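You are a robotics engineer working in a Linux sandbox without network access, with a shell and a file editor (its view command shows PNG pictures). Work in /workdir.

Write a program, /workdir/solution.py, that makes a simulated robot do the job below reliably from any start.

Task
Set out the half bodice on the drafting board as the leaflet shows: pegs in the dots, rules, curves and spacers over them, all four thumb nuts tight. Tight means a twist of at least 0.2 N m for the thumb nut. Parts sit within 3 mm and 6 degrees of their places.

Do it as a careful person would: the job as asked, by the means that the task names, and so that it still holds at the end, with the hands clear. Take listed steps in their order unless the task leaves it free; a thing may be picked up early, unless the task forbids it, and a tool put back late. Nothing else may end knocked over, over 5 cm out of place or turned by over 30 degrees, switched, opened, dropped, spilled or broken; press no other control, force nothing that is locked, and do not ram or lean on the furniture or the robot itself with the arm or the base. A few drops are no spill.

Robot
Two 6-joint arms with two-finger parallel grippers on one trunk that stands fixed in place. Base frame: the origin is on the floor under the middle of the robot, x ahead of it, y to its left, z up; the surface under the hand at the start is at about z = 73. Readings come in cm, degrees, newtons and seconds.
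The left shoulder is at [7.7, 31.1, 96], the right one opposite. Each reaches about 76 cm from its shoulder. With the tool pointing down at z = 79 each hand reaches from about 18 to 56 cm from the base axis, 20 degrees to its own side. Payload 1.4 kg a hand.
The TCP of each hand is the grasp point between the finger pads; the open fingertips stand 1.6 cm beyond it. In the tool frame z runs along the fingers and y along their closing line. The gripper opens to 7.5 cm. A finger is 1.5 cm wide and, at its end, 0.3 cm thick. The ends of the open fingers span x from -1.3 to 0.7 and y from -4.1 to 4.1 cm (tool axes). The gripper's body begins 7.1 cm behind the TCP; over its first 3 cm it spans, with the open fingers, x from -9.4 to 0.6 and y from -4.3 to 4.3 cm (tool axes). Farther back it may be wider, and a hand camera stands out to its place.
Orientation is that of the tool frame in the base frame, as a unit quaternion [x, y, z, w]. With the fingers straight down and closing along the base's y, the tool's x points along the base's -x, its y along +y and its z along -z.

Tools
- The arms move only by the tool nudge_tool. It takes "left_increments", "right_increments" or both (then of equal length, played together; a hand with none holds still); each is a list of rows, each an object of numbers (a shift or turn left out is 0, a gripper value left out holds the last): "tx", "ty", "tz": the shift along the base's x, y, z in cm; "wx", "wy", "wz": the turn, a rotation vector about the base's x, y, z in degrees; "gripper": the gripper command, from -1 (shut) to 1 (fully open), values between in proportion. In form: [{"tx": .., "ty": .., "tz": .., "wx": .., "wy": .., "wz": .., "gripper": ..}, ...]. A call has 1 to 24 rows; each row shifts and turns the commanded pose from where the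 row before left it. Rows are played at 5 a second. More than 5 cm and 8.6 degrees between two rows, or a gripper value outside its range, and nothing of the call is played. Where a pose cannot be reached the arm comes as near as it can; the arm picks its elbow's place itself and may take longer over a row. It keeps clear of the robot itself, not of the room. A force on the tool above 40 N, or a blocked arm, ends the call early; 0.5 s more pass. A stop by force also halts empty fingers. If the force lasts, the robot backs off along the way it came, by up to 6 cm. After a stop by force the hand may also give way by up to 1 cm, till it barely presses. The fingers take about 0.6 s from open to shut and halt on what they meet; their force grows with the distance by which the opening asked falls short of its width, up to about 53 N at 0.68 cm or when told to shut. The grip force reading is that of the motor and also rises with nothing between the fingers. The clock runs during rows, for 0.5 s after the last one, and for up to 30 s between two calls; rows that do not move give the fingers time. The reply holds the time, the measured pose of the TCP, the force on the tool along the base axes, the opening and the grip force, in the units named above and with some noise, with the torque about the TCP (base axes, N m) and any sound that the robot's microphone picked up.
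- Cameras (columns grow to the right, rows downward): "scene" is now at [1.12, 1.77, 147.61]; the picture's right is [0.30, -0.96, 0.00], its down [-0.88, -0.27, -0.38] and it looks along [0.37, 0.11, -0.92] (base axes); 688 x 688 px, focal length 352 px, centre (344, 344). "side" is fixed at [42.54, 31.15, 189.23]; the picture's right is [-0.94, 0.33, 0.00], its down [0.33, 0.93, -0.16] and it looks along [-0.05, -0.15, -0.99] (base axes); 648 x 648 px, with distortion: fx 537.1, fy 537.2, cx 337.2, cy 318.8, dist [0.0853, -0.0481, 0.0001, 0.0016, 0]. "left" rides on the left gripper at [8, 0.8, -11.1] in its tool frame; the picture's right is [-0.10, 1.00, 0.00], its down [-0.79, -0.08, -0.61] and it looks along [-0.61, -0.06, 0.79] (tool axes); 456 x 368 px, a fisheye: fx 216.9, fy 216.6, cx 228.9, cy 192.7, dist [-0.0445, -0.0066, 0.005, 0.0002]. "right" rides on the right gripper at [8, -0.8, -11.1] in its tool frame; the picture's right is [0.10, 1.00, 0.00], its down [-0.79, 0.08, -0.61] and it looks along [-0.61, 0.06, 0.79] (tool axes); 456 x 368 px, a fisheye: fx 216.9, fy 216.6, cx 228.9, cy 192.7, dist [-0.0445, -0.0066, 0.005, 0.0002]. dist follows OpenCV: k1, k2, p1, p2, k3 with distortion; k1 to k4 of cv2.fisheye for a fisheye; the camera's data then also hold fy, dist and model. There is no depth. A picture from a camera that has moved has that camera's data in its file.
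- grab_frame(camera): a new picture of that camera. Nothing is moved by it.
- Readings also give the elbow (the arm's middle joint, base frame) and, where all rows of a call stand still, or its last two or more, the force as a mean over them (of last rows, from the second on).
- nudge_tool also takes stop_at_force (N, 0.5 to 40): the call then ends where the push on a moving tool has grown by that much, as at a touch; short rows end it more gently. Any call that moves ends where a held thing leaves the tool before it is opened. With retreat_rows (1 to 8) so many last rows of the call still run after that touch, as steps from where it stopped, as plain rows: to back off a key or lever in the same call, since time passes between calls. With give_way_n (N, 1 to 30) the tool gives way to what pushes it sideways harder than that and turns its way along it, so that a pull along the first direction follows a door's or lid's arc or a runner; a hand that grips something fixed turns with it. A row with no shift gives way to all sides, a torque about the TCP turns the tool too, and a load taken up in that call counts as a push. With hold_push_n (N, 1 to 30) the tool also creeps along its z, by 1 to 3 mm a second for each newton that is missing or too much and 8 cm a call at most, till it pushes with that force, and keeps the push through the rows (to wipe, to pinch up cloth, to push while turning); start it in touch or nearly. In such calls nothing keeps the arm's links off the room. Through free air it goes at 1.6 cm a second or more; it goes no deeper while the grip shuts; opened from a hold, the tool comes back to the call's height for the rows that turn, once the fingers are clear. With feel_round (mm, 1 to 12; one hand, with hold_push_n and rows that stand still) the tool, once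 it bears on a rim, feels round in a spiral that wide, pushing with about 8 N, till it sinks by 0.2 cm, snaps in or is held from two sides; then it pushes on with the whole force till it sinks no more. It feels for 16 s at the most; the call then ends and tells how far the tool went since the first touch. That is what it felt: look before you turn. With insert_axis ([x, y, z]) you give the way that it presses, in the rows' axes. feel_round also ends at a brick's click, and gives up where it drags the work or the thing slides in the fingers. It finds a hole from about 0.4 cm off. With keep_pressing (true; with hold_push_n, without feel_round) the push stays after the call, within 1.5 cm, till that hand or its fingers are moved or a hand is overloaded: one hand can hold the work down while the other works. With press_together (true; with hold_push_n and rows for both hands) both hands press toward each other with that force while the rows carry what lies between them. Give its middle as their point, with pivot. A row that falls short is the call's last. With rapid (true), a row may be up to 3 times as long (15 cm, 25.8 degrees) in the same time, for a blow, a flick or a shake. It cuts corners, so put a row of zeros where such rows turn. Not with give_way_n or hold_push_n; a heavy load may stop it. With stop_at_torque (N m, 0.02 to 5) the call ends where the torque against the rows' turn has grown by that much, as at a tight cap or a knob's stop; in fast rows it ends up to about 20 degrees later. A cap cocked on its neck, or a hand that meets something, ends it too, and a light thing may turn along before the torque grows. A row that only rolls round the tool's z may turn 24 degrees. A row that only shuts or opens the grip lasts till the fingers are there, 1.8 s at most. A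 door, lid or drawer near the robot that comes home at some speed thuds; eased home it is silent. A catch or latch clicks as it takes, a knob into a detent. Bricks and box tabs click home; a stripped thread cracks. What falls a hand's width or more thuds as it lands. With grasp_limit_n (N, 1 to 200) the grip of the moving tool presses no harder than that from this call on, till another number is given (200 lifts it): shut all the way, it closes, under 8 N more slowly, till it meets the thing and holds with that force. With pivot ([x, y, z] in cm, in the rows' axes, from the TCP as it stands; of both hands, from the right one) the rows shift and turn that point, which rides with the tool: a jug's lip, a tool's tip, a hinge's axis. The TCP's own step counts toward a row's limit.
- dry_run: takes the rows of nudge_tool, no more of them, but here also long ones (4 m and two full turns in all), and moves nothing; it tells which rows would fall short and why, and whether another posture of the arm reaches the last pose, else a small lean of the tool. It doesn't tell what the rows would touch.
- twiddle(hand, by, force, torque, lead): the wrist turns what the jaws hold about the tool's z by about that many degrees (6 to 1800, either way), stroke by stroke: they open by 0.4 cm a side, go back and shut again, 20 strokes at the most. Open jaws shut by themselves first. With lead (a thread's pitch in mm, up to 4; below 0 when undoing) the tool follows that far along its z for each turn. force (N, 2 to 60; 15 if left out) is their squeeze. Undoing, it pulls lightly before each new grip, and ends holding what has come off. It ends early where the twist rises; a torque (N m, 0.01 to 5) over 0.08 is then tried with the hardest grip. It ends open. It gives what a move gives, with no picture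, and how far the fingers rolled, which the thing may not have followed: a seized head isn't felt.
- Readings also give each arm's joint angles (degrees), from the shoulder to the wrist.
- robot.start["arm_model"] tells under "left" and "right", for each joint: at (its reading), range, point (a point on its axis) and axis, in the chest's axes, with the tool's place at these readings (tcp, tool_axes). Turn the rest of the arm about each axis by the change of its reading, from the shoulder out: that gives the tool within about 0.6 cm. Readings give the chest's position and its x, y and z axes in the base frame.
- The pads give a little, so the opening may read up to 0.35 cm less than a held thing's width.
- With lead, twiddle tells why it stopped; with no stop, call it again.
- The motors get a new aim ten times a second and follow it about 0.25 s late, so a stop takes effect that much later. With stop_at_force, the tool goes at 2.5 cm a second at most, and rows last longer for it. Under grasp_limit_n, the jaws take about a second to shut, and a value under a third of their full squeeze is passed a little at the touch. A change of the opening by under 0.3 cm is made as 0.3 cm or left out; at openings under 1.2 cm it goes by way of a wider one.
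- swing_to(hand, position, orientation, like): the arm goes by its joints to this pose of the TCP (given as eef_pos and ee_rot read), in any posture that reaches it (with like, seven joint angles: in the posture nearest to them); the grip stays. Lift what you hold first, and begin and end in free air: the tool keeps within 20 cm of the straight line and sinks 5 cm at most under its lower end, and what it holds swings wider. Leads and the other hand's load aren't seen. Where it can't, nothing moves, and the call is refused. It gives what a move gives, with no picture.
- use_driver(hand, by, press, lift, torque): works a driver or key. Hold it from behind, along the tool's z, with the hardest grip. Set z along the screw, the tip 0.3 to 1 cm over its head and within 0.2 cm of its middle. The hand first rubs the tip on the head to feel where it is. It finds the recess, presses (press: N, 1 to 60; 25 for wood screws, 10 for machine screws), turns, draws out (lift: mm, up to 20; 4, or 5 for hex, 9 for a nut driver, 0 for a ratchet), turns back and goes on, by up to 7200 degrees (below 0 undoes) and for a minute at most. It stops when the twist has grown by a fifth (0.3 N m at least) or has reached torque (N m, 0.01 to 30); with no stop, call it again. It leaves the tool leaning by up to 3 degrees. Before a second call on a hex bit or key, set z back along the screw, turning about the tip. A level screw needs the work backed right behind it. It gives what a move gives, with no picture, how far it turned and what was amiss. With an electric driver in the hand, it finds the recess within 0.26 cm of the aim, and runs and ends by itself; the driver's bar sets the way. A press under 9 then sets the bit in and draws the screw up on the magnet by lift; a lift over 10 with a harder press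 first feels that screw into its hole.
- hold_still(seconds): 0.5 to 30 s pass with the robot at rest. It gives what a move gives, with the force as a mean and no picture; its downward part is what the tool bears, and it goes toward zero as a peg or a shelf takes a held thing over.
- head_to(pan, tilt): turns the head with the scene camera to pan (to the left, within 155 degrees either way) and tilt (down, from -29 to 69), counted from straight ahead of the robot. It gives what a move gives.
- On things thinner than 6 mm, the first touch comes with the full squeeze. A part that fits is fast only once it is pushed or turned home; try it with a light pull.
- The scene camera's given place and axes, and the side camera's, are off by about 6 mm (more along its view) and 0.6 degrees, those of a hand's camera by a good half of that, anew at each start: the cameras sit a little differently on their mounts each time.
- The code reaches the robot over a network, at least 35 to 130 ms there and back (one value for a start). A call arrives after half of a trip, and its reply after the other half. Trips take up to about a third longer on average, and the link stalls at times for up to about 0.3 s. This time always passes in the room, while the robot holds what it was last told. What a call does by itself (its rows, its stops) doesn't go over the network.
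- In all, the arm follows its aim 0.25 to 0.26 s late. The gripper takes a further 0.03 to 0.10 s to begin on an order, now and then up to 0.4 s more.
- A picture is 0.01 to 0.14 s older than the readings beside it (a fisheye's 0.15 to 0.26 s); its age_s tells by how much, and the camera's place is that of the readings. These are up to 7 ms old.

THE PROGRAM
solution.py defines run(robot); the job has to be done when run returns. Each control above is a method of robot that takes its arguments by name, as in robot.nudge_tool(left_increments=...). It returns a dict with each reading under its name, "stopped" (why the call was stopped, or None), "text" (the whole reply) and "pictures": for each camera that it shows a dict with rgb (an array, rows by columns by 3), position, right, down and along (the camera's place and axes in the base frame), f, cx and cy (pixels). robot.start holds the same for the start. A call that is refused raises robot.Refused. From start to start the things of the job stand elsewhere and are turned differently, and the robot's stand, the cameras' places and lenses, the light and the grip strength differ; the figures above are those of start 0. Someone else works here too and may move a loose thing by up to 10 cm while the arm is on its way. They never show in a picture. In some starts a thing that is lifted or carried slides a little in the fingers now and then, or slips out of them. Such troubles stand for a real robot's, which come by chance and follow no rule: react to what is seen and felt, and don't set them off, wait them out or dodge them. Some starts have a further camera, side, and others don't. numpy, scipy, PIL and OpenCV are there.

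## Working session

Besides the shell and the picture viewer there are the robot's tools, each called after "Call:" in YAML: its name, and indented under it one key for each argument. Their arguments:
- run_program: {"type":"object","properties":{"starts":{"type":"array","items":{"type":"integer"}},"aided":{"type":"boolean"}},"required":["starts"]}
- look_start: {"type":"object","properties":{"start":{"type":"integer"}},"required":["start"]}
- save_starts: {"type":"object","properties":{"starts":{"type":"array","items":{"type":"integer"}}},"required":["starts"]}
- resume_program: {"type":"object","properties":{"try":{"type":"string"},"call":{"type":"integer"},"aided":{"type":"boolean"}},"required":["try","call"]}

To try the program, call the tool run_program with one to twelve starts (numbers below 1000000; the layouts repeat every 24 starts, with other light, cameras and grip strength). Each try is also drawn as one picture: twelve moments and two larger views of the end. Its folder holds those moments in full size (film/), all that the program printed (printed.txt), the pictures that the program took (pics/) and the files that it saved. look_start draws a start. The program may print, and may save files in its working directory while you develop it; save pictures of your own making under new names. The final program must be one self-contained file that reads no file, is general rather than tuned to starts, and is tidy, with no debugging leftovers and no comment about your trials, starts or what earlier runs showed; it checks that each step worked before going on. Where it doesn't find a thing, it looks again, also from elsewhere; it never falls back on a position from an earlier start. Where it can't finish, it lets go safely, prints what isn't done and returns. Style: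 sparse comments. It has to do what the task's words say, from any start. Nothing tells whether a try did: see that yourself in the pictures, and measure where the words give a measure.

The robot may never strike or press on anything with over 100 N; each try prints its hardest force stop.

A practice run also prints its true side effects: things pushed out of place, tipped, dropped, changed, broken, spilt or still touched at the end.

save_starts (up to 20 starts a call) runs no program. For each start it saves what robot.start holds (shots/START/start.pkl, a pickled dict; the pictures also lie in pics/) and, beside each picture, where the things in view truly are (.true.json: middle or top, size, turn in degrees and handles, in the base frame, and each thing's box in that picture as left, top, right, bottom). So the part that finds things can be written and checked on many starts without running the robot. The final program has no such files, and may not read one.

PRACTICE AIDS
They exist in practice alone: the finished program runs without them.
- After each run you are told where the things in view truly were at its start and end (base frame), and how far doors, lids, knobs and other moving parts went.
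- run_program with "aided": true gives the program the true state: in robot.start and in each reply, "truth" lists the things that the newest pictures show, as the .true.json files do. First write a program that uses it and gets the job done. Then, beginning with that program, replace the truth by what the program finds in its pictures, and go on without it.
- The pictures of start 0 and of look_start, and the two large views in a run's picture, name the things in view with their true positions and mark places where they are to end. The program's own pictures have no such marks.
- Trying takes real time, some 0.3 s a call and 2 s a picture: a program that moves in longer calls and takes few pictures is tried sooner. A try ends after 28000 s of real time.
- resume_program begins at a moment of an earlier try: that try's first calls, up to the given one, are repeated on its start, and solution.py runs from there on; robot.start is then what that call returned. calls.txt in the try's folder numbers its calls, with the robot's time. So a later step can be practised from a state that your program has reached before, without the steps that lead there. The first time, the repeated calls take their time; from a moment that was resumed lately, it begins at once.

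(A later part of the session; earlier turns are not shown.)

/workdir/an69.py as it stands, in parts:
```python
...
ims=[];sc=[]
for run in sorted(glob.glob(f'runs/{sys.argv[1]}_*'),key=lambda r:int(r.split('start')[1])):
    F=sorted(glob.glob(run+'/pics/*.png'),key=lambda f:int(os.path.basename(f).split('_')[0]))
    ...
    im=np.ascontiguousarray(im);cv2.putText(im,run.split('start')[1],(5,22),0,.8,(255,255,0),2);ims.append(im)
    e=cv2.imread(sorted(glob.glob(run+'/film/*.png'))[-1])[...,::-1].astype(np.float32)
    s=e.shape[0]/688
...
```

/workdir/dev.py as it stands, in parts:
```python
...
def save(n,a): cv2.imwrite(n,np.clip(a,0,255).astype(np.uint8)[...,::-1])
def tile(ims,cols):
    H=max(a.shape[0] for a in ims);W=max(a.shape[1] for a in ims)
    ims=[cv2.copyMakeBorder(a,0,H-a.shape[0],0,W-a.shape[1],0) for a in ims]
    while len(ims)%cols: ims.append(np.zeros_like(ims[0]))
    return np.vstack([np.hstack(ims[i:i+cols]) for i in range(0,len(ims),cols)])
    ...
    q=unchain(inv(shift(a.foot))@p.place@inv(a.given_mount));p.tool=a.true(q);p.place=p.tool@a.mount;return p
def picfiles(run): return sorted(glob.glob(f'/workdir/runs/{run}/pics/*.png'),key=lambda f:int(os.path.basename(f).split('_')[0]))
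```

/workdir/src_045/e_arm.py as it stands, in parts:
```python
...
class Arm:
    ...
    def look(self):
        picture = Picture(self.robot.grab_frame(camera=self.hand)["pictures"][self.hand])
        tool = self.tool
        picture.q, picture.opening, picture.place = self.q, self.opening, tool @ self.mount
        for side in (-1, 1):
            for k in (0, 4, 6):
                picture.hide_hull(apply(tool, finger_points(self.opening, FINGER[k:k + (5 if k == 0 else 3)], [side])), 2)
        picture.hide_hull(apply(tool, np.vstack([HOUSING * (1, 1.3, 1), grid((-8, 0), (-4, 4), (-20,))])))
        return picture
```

View /workdir/v/a.png

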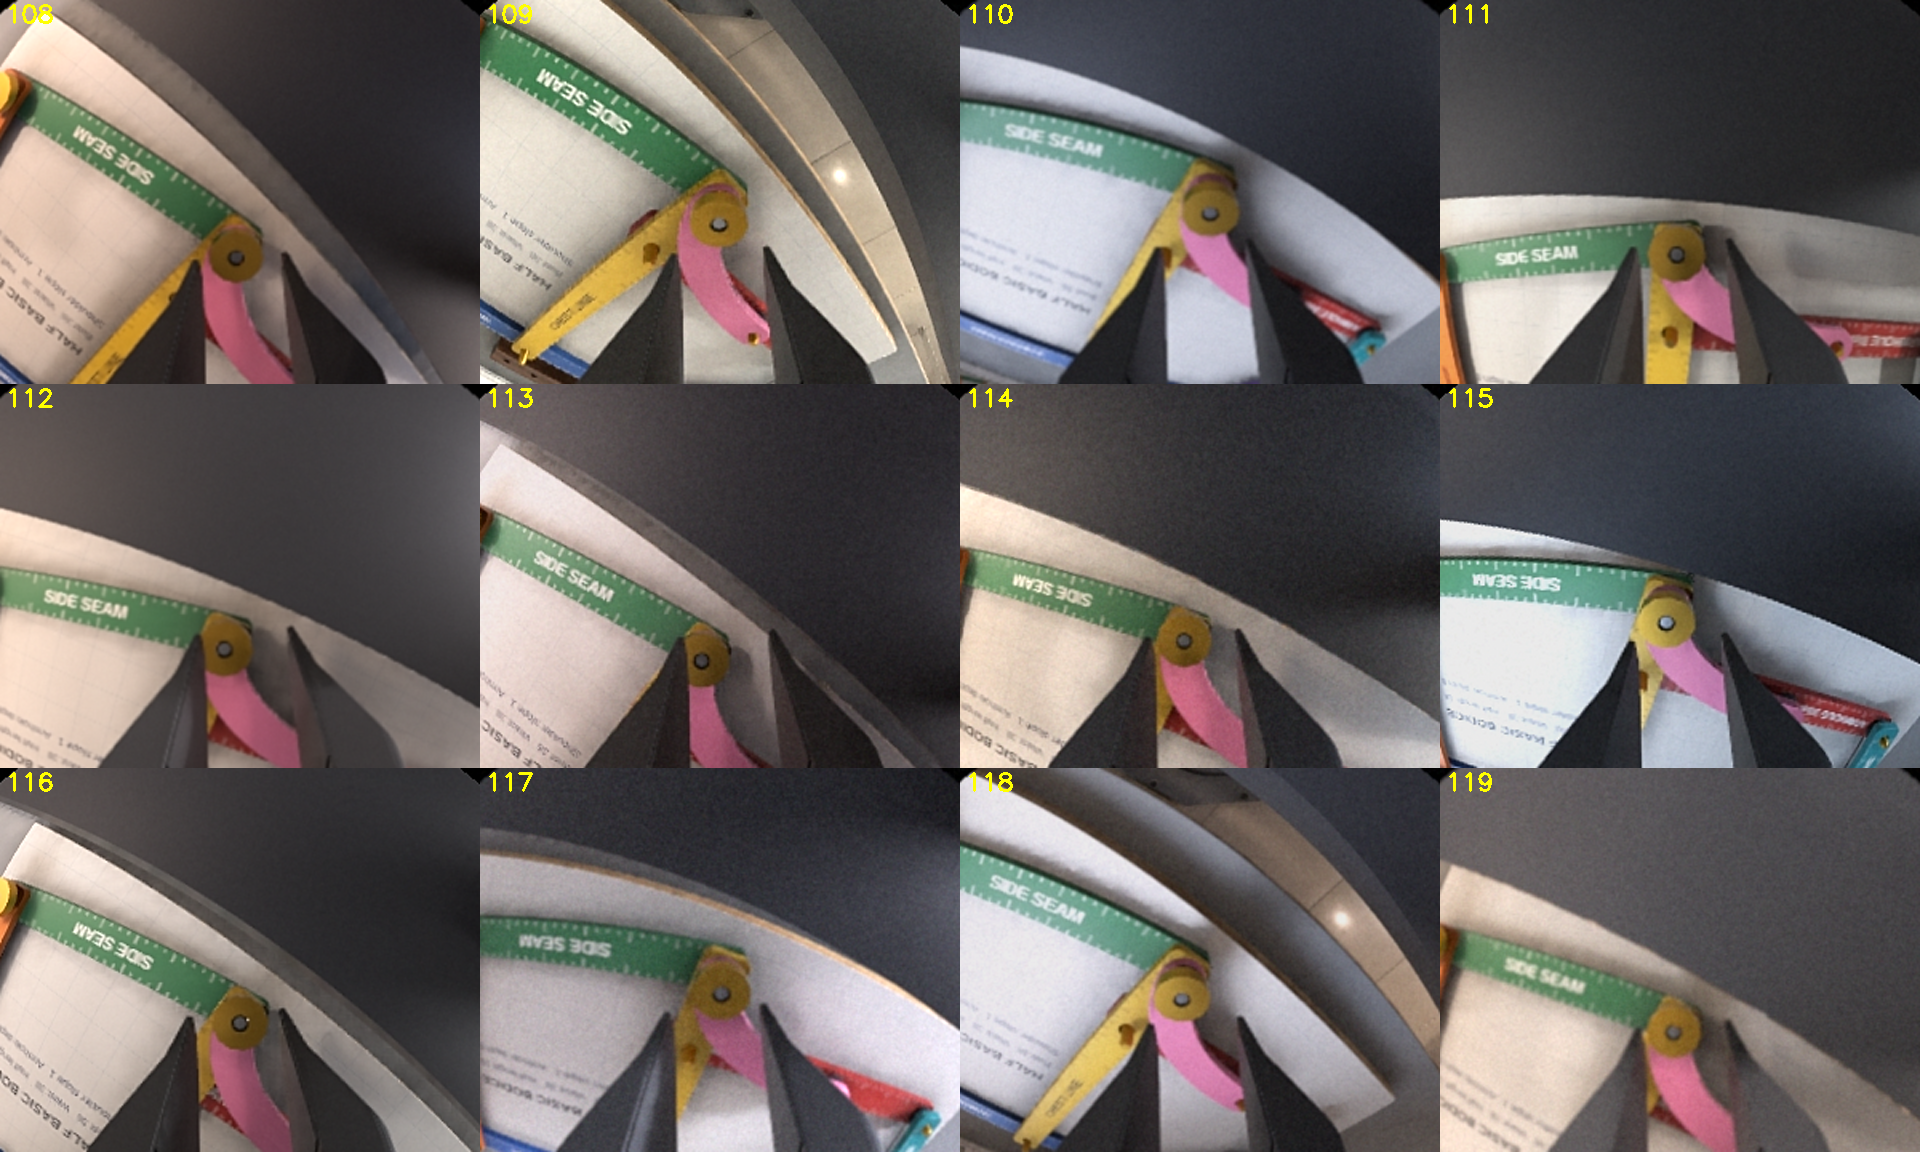

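View /workdir/v/b.png

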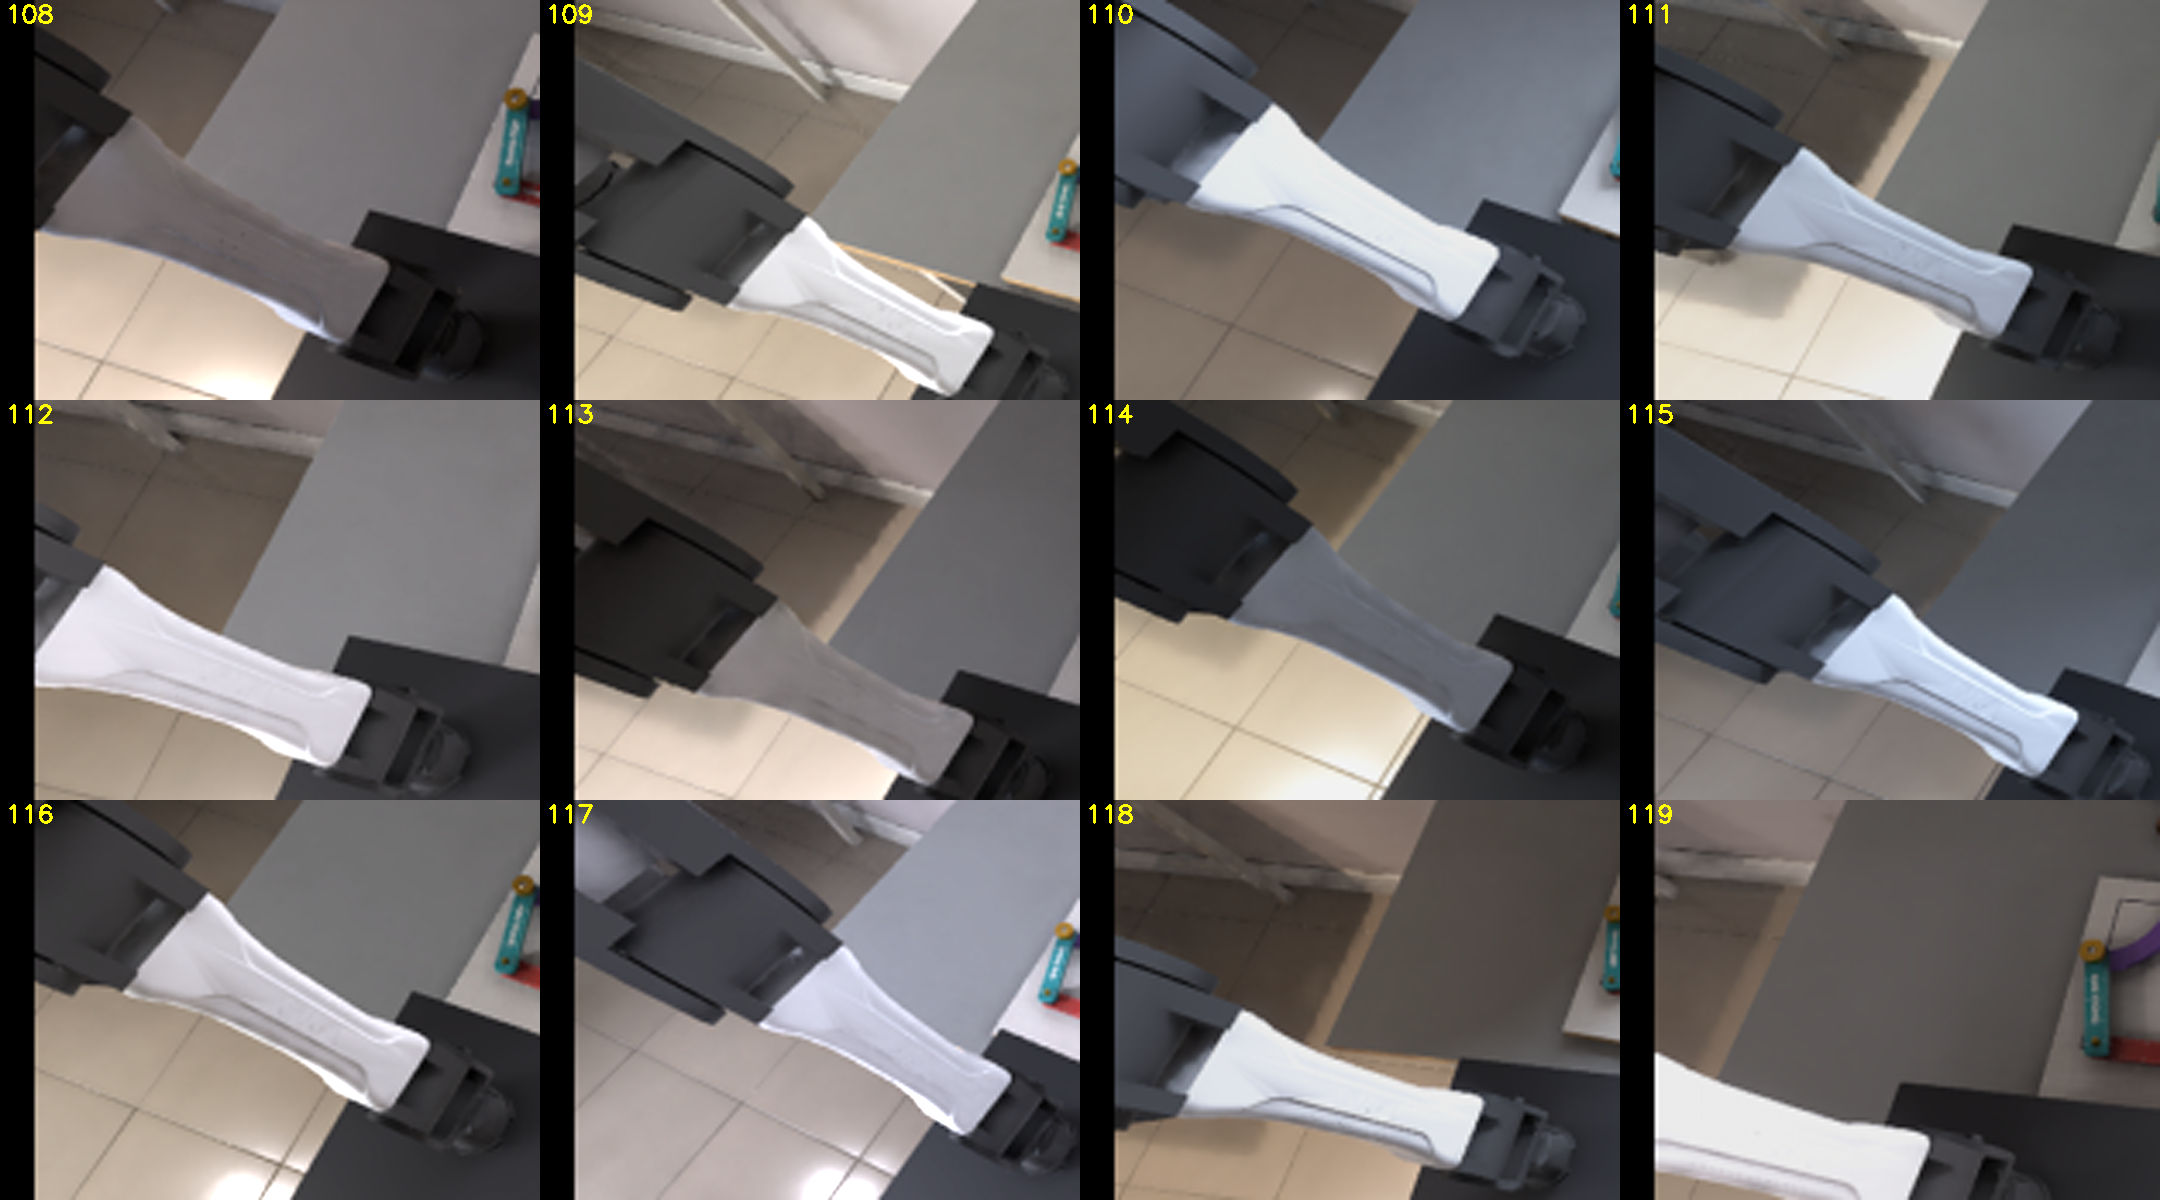

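```bash
cd /workdir && python3 - <<'E'
from dev import *
sc=[]
for run in sorted(glob.glob('runs/045_*')):
    e=cv2.imread(sorted(glob.glob(run+'/film/*.png'))[-1])[...,::-1].astype(np.float32)
    sat=(np.ptp(e,axis=2)>0.45*e.max(2))&(e[...,2]>e[...,0]*1.3)&(e[...,0]>e[...,1]*1.1)&(e.max(2)>40)
    H,W=e.shape[:2];sat[:,:int(W*.42)]=0;sat[:,int(W*.62):]=0;sat[:int(H*.4)]=0
    v,u=np.nonzero(sat);u,v=int(np.median(u)),int(np.median(v))
    r=int(H*.135);c=e[v-int(.45*r):v+int(1.1*r),u-int(.65*r):u+int(1.55*r)]
    c=cv2.resize(c,(540,380),interpolation=cv2.INTER_CUBIC);c*=235/np.percentile(c,98);c=np.ascontiguousarray(c)
    cv2.putText(c,run.split('start')[1],(5,22),0,.8,(255,255,0),2);sc.append(c)
print(e.shape)
save('v/b.png',tile(sc,4))
E
python3 vn.py 044_start107 482 484 -k 5 -n 2 -p -c 220 80 456 330
```

```text
numpy/_core/fromnumeric.py:3860: RuntimeWarning: Mean of empty slice.
  return _methods._mean(a, axis=axis, dtype=dtype,
numpy/_core/_methods.py:144: RuntimeWarning: invalid value encountered in scalar divide
  ret = ret.dtype.type(ret / rcount)
Traceback (most recent call last):
  File "<stdin>", line 7, in <module>
ValueError: cannot convert float NaN to integer
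```

View /workdir/v/b.png

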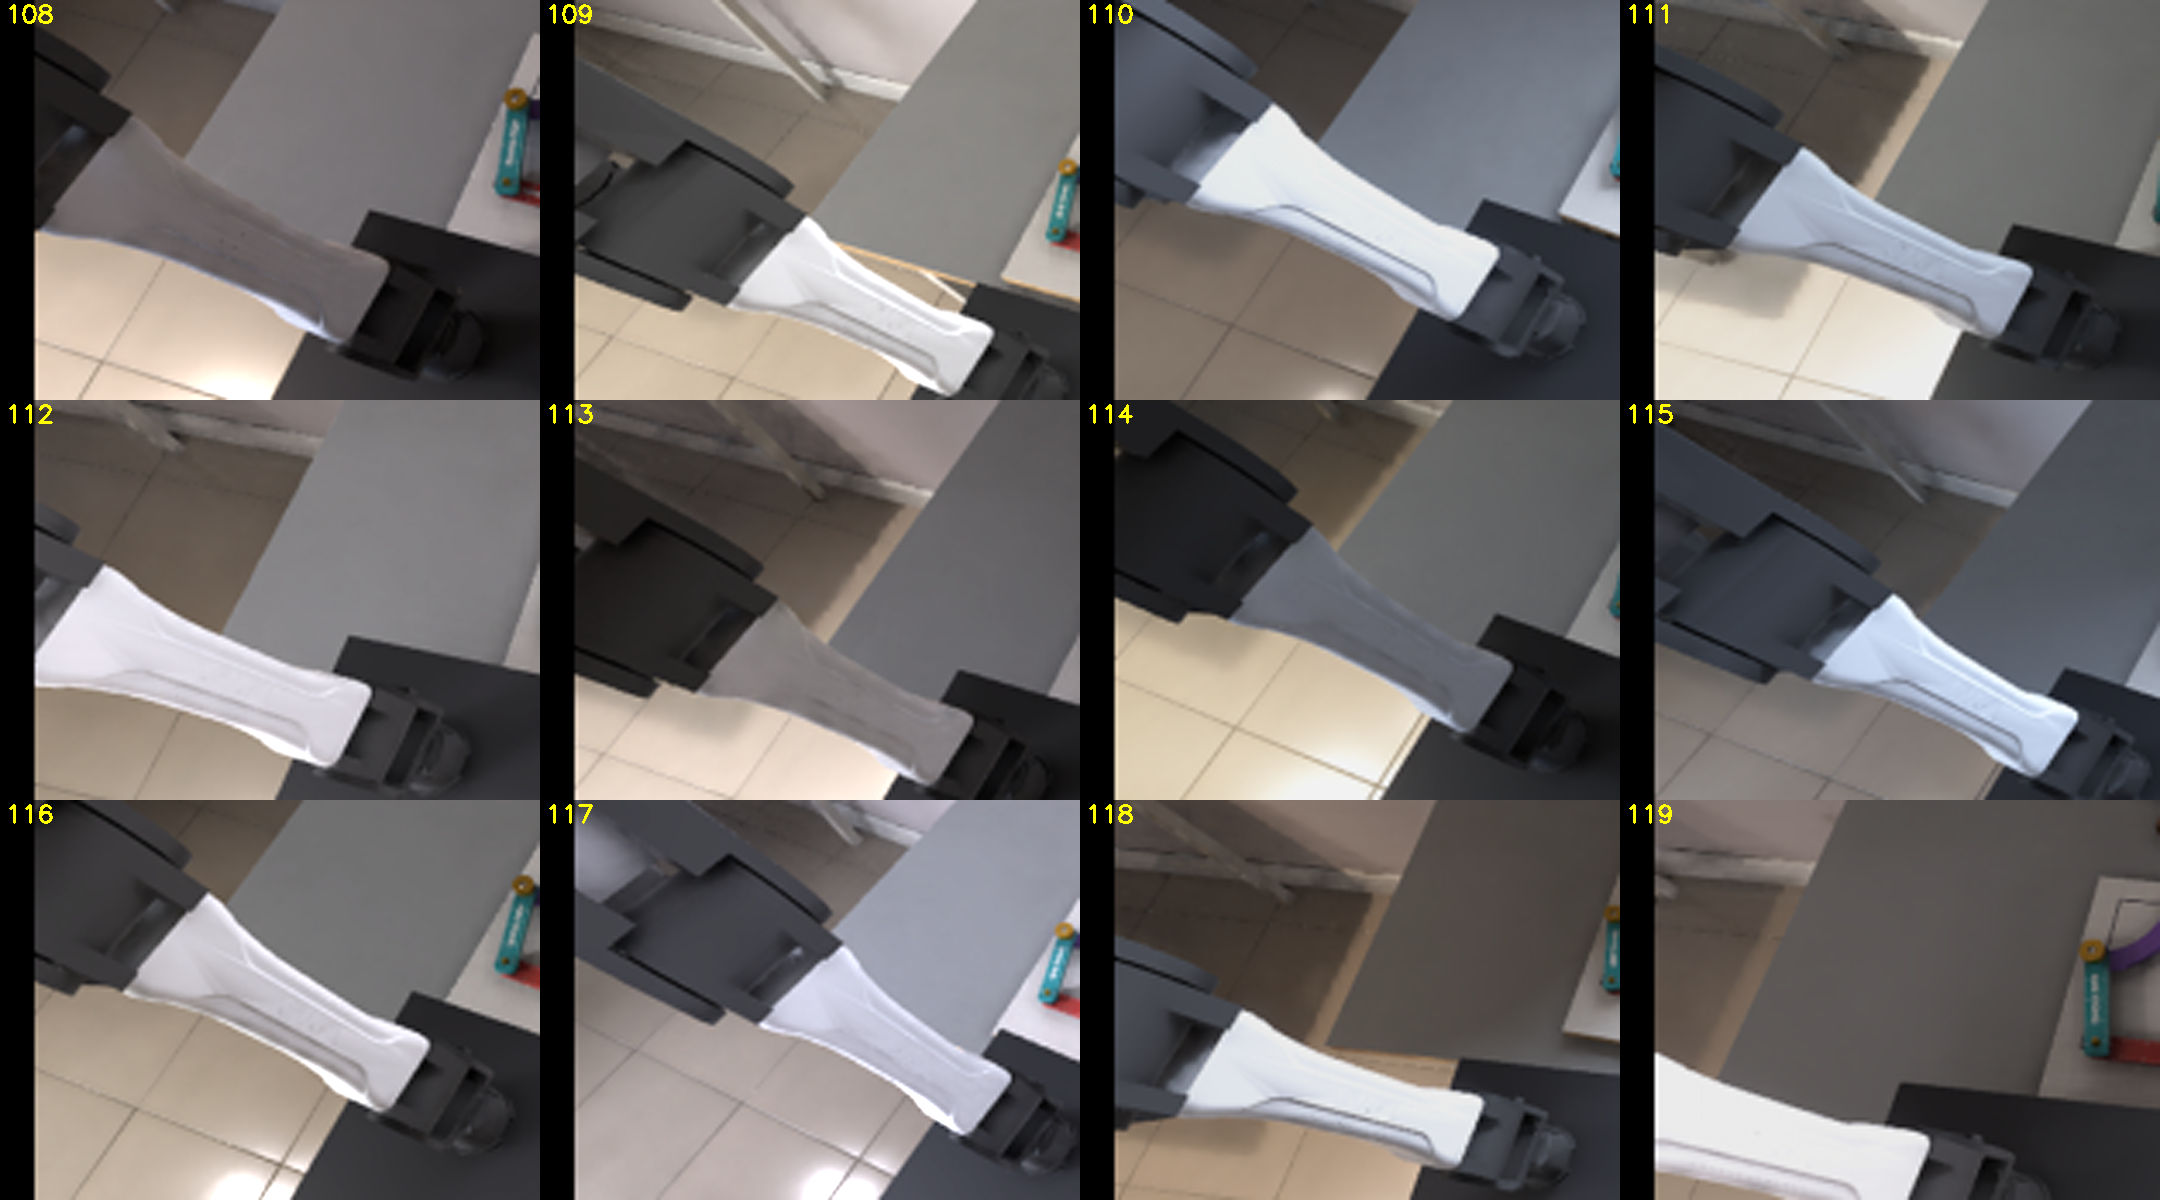

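View /workdir/v/a.png

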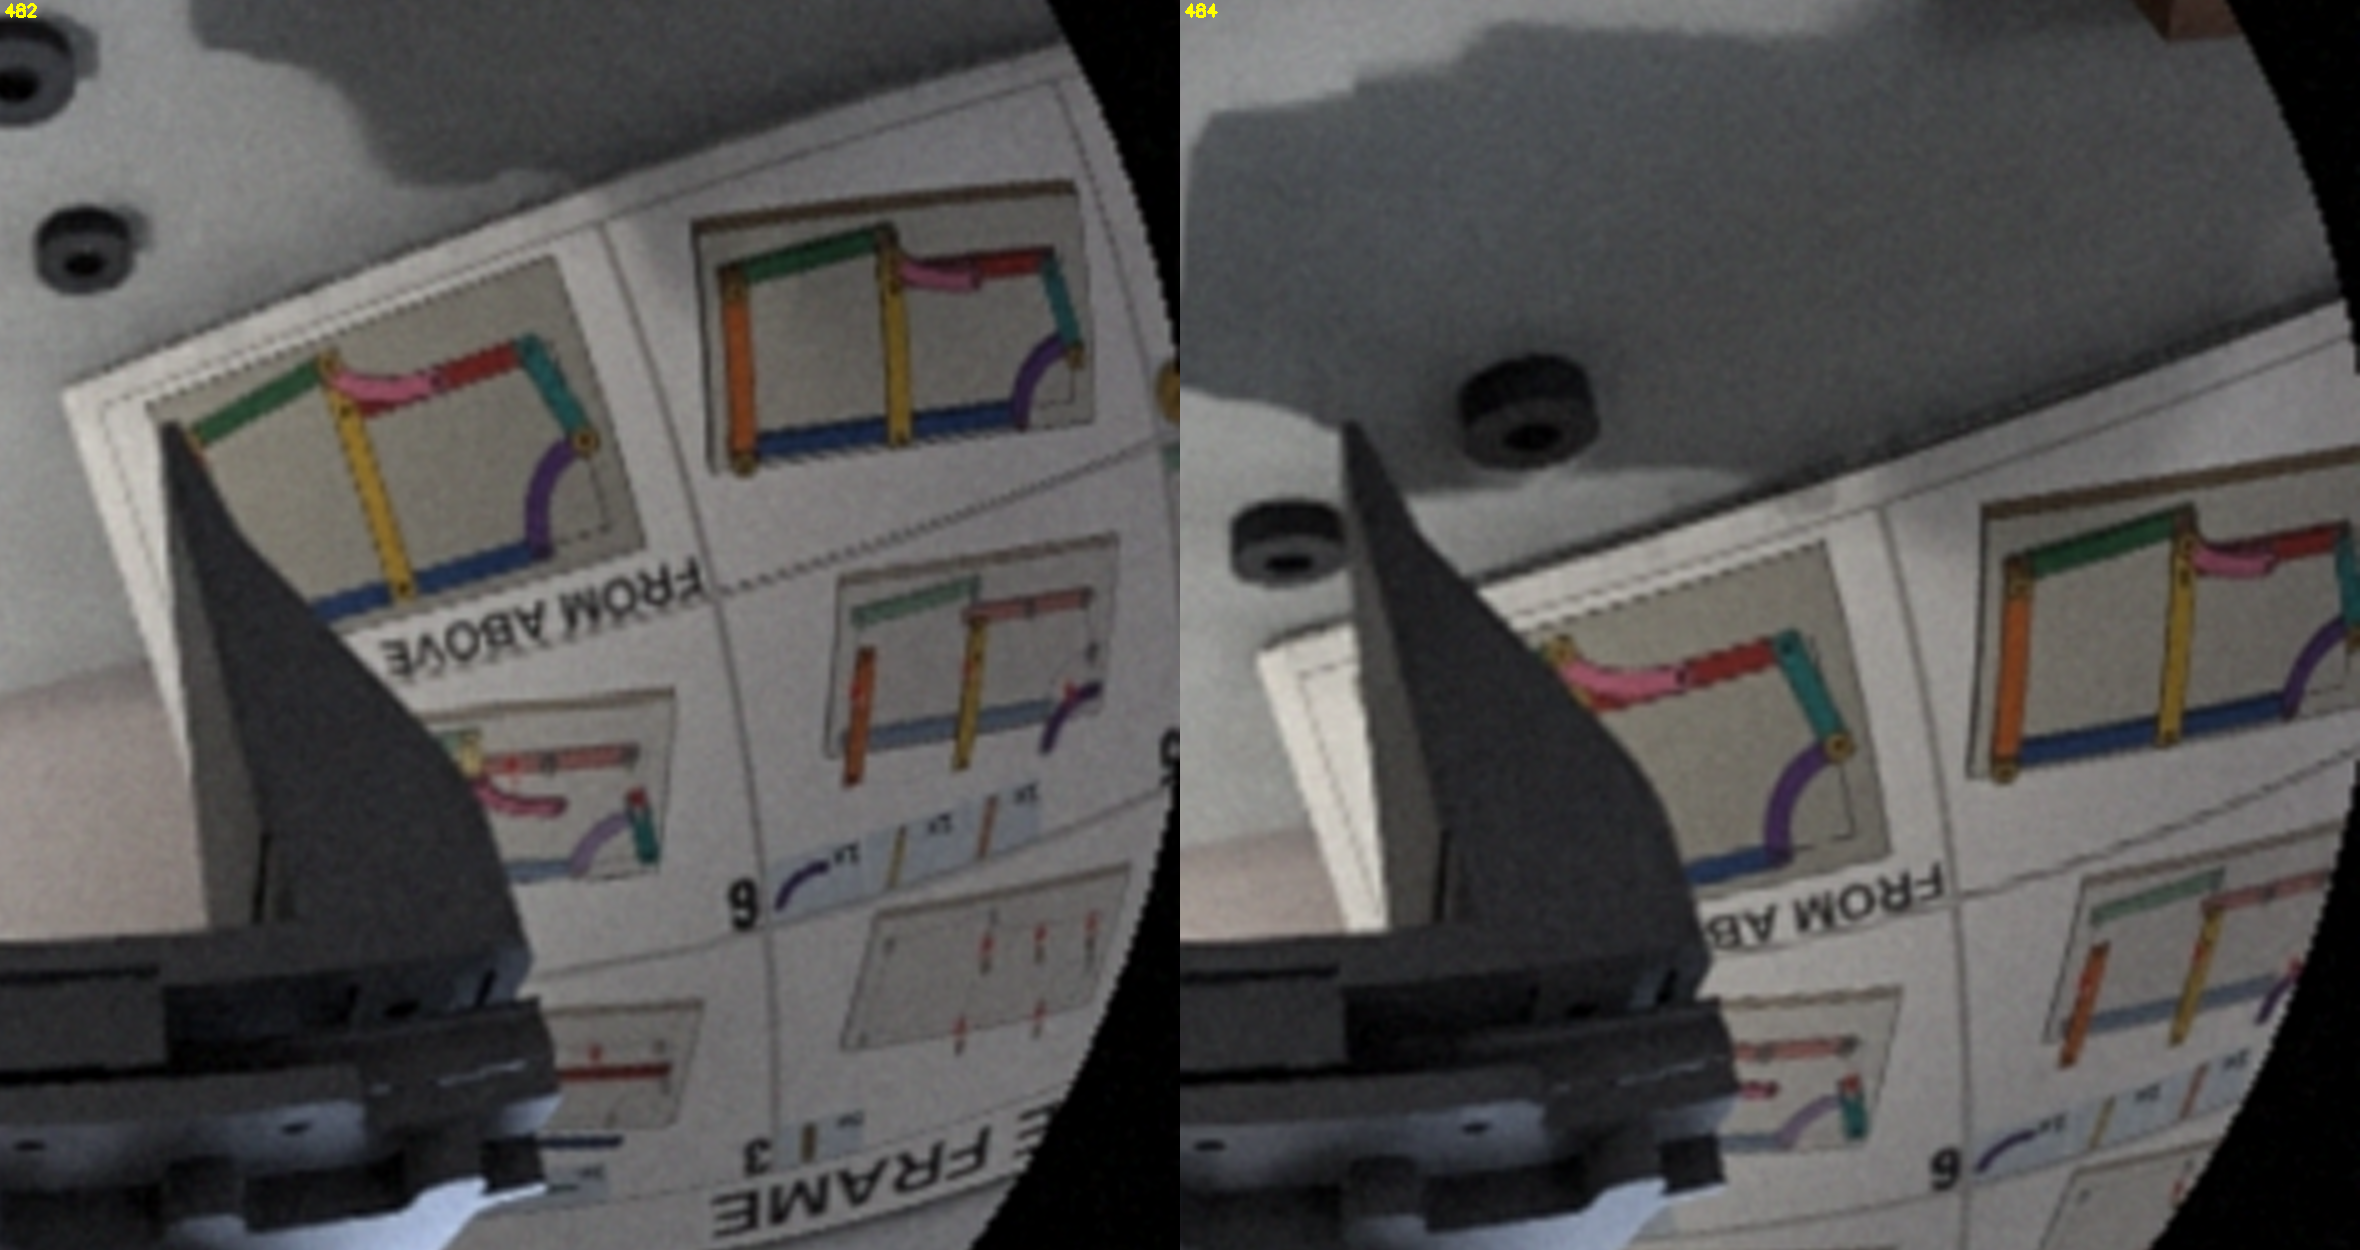

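```bash
cd /workdir && python3 - <<'E'
from dev import *
sc=[]
for run in sorted(glob.glob('runs/045_*')):
    e=cv2.imread(sorted(glob.glob(run+'/film/*.png'))[-1])[...,::-1].astype(np.float32)
    H,W=e.shape[:2];x0=(W-H)//2
    c=e[int(.32*H):int(.64*H),x0+int(.24*H):x0+int(.68*H)]
    c=cv2.resize(c,(638,464),interpolation=cv2.INTER_CUBIC);c*=235/np.percentile(c,98);c=np.ascontiguousarray(c)
    cv2.putText(c,run.split('start')[1],(5,22),0,.8,(255,255,0),2);sc.append(c)
print(e.shape)
save('v/b.png',tile(sc,4))
E
```

```text
(400, 640, 3)
```

View /workdir/v/b.png

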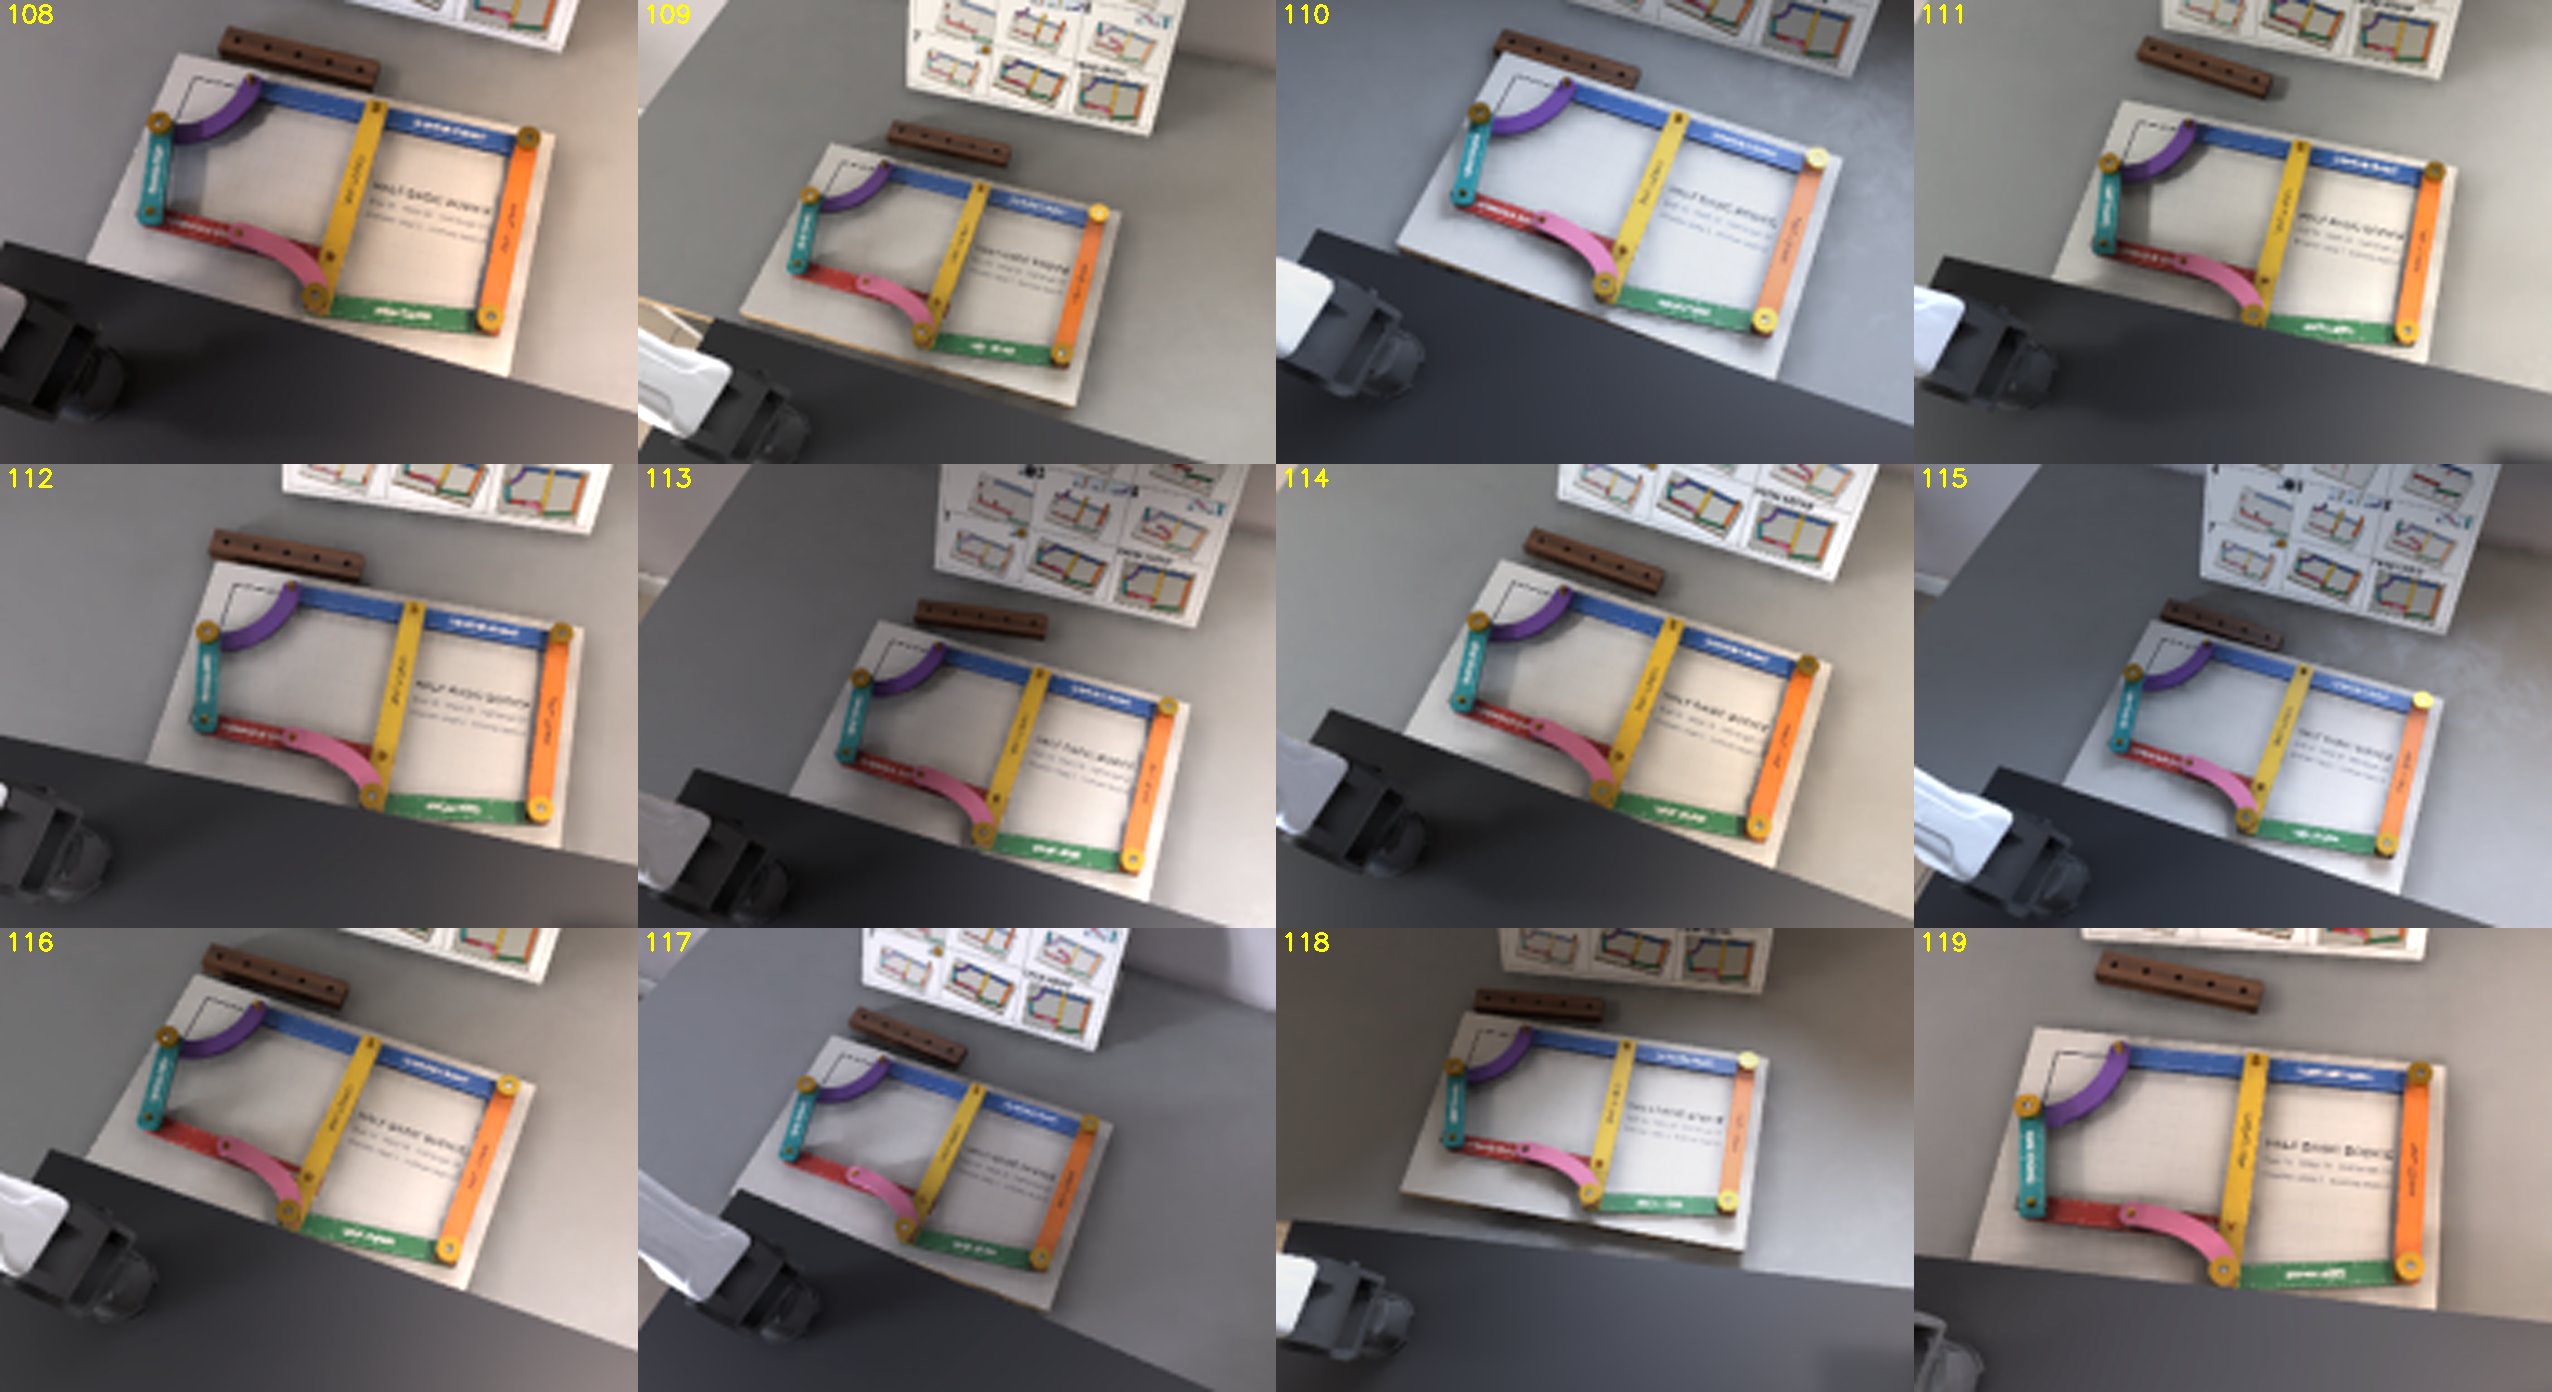

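```bash
cd /workdir && cat > an70.py <<'E'
from dev import *
import sys
rows=[]
for run in sorted(glob.glob(f'runs/{sys.argv[1]}_*'),key=lambda r:int(r.split('start')[1])):
    C=[l.split() for l in open(run+'/calls.txt')];C=[(int(c[0]),float(c[1]),c[3]) for c in C]
    F=sorted(glob.glob(run+'/pics/*.png'),key=lambda f:int(os.path.basename(f).split('_')[0]))
    g=[k for k,c in enumerate(C) if c[2]=='grab_frame'];F=F[-len(g):]
    # pictures that follow a row of short single-step calls (tightening)
    ks=[]
    for i,k in enumerate(g):
        d=np.diff([c[1] for c in C[max(k-9,0):k]])
        if i and k-g[i-1]>9 and 'scene' not in F[i] and C[k][1]>900 and np.sum(d<1.45)>=4 and np.diff([c[1] for c in C[g[i-1]:k]]).max()>3 and np.sum(np.diff([c[1] for c in C[g[i-1]:k]])>2.8)>=3: ks.append(i)
    print(run,[os.path.basename(F[i]) for i in ks])
    ims=[]
    for i in ks[-4:]:
        im=cv2.imread(F[i])[...,::-1].astype(np.float32);im=cv2.resize(im[105:205,175:285],None,fx=2.4,fy=2.4,interpolation=cv2.INTER_CUBIC);im*=235/np.percentile(im,98)
        im=np.ascontiguousarray(im);cv2.putText(im,run.split('start')[1],(5,18),0,.6,(255,0,0),2);ims.append(im)
    rows+=ims+[np.zeros_like(ims[0])]*(4-len(ims))
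save('v/a.png',tile(rows,8))
E
python3 an70.py 045
```

```text
runs/045_start108 ['892_right.png', '958_right.png', '1053_left.png', '1166_left.png']
runs/045_start109 ['1053_left.png', '1151_left.png', '1255_left.png']
runs/045_start110 ['1082_right.png', '1178_right.png', '1268_left.png', '1376_left.png']
runs/045_start111 ['1027_right.png', '1144_left.png', '1244_left.png', '1395_left.png']
runs/045_start112 ['1004_right.png', '1102_right.png', '1195_left.png', '1347_left.png']
runs/045_start113 ['1042_right.png', '1131_right.png', '1258_left.png', '1405_left.png']
runs/045_start114 ['962_right.png', '1033_right.png', '1105_left.png', '1250_left.png']
runs/045_start115 ['1024_right.png', '1113_right.png', '1295_left.png', '1419_left.png']
runs/045_start116 ['980_left.png', '1028_left.png', '1143_left.png', '1361_left.png', '1500_left.png']
runs/045_start117 ['1018_left.png', '1115_right.png', '1227_left.png', '1414_left.png']
runs/045_start118 ['1059_right.png', '1142_right.png', '1237_left.png', '1359_left.png']
runs/045_start119 ['1072_right.png', '1145_right.png', '1259_left.png', '1522_left.png']
```

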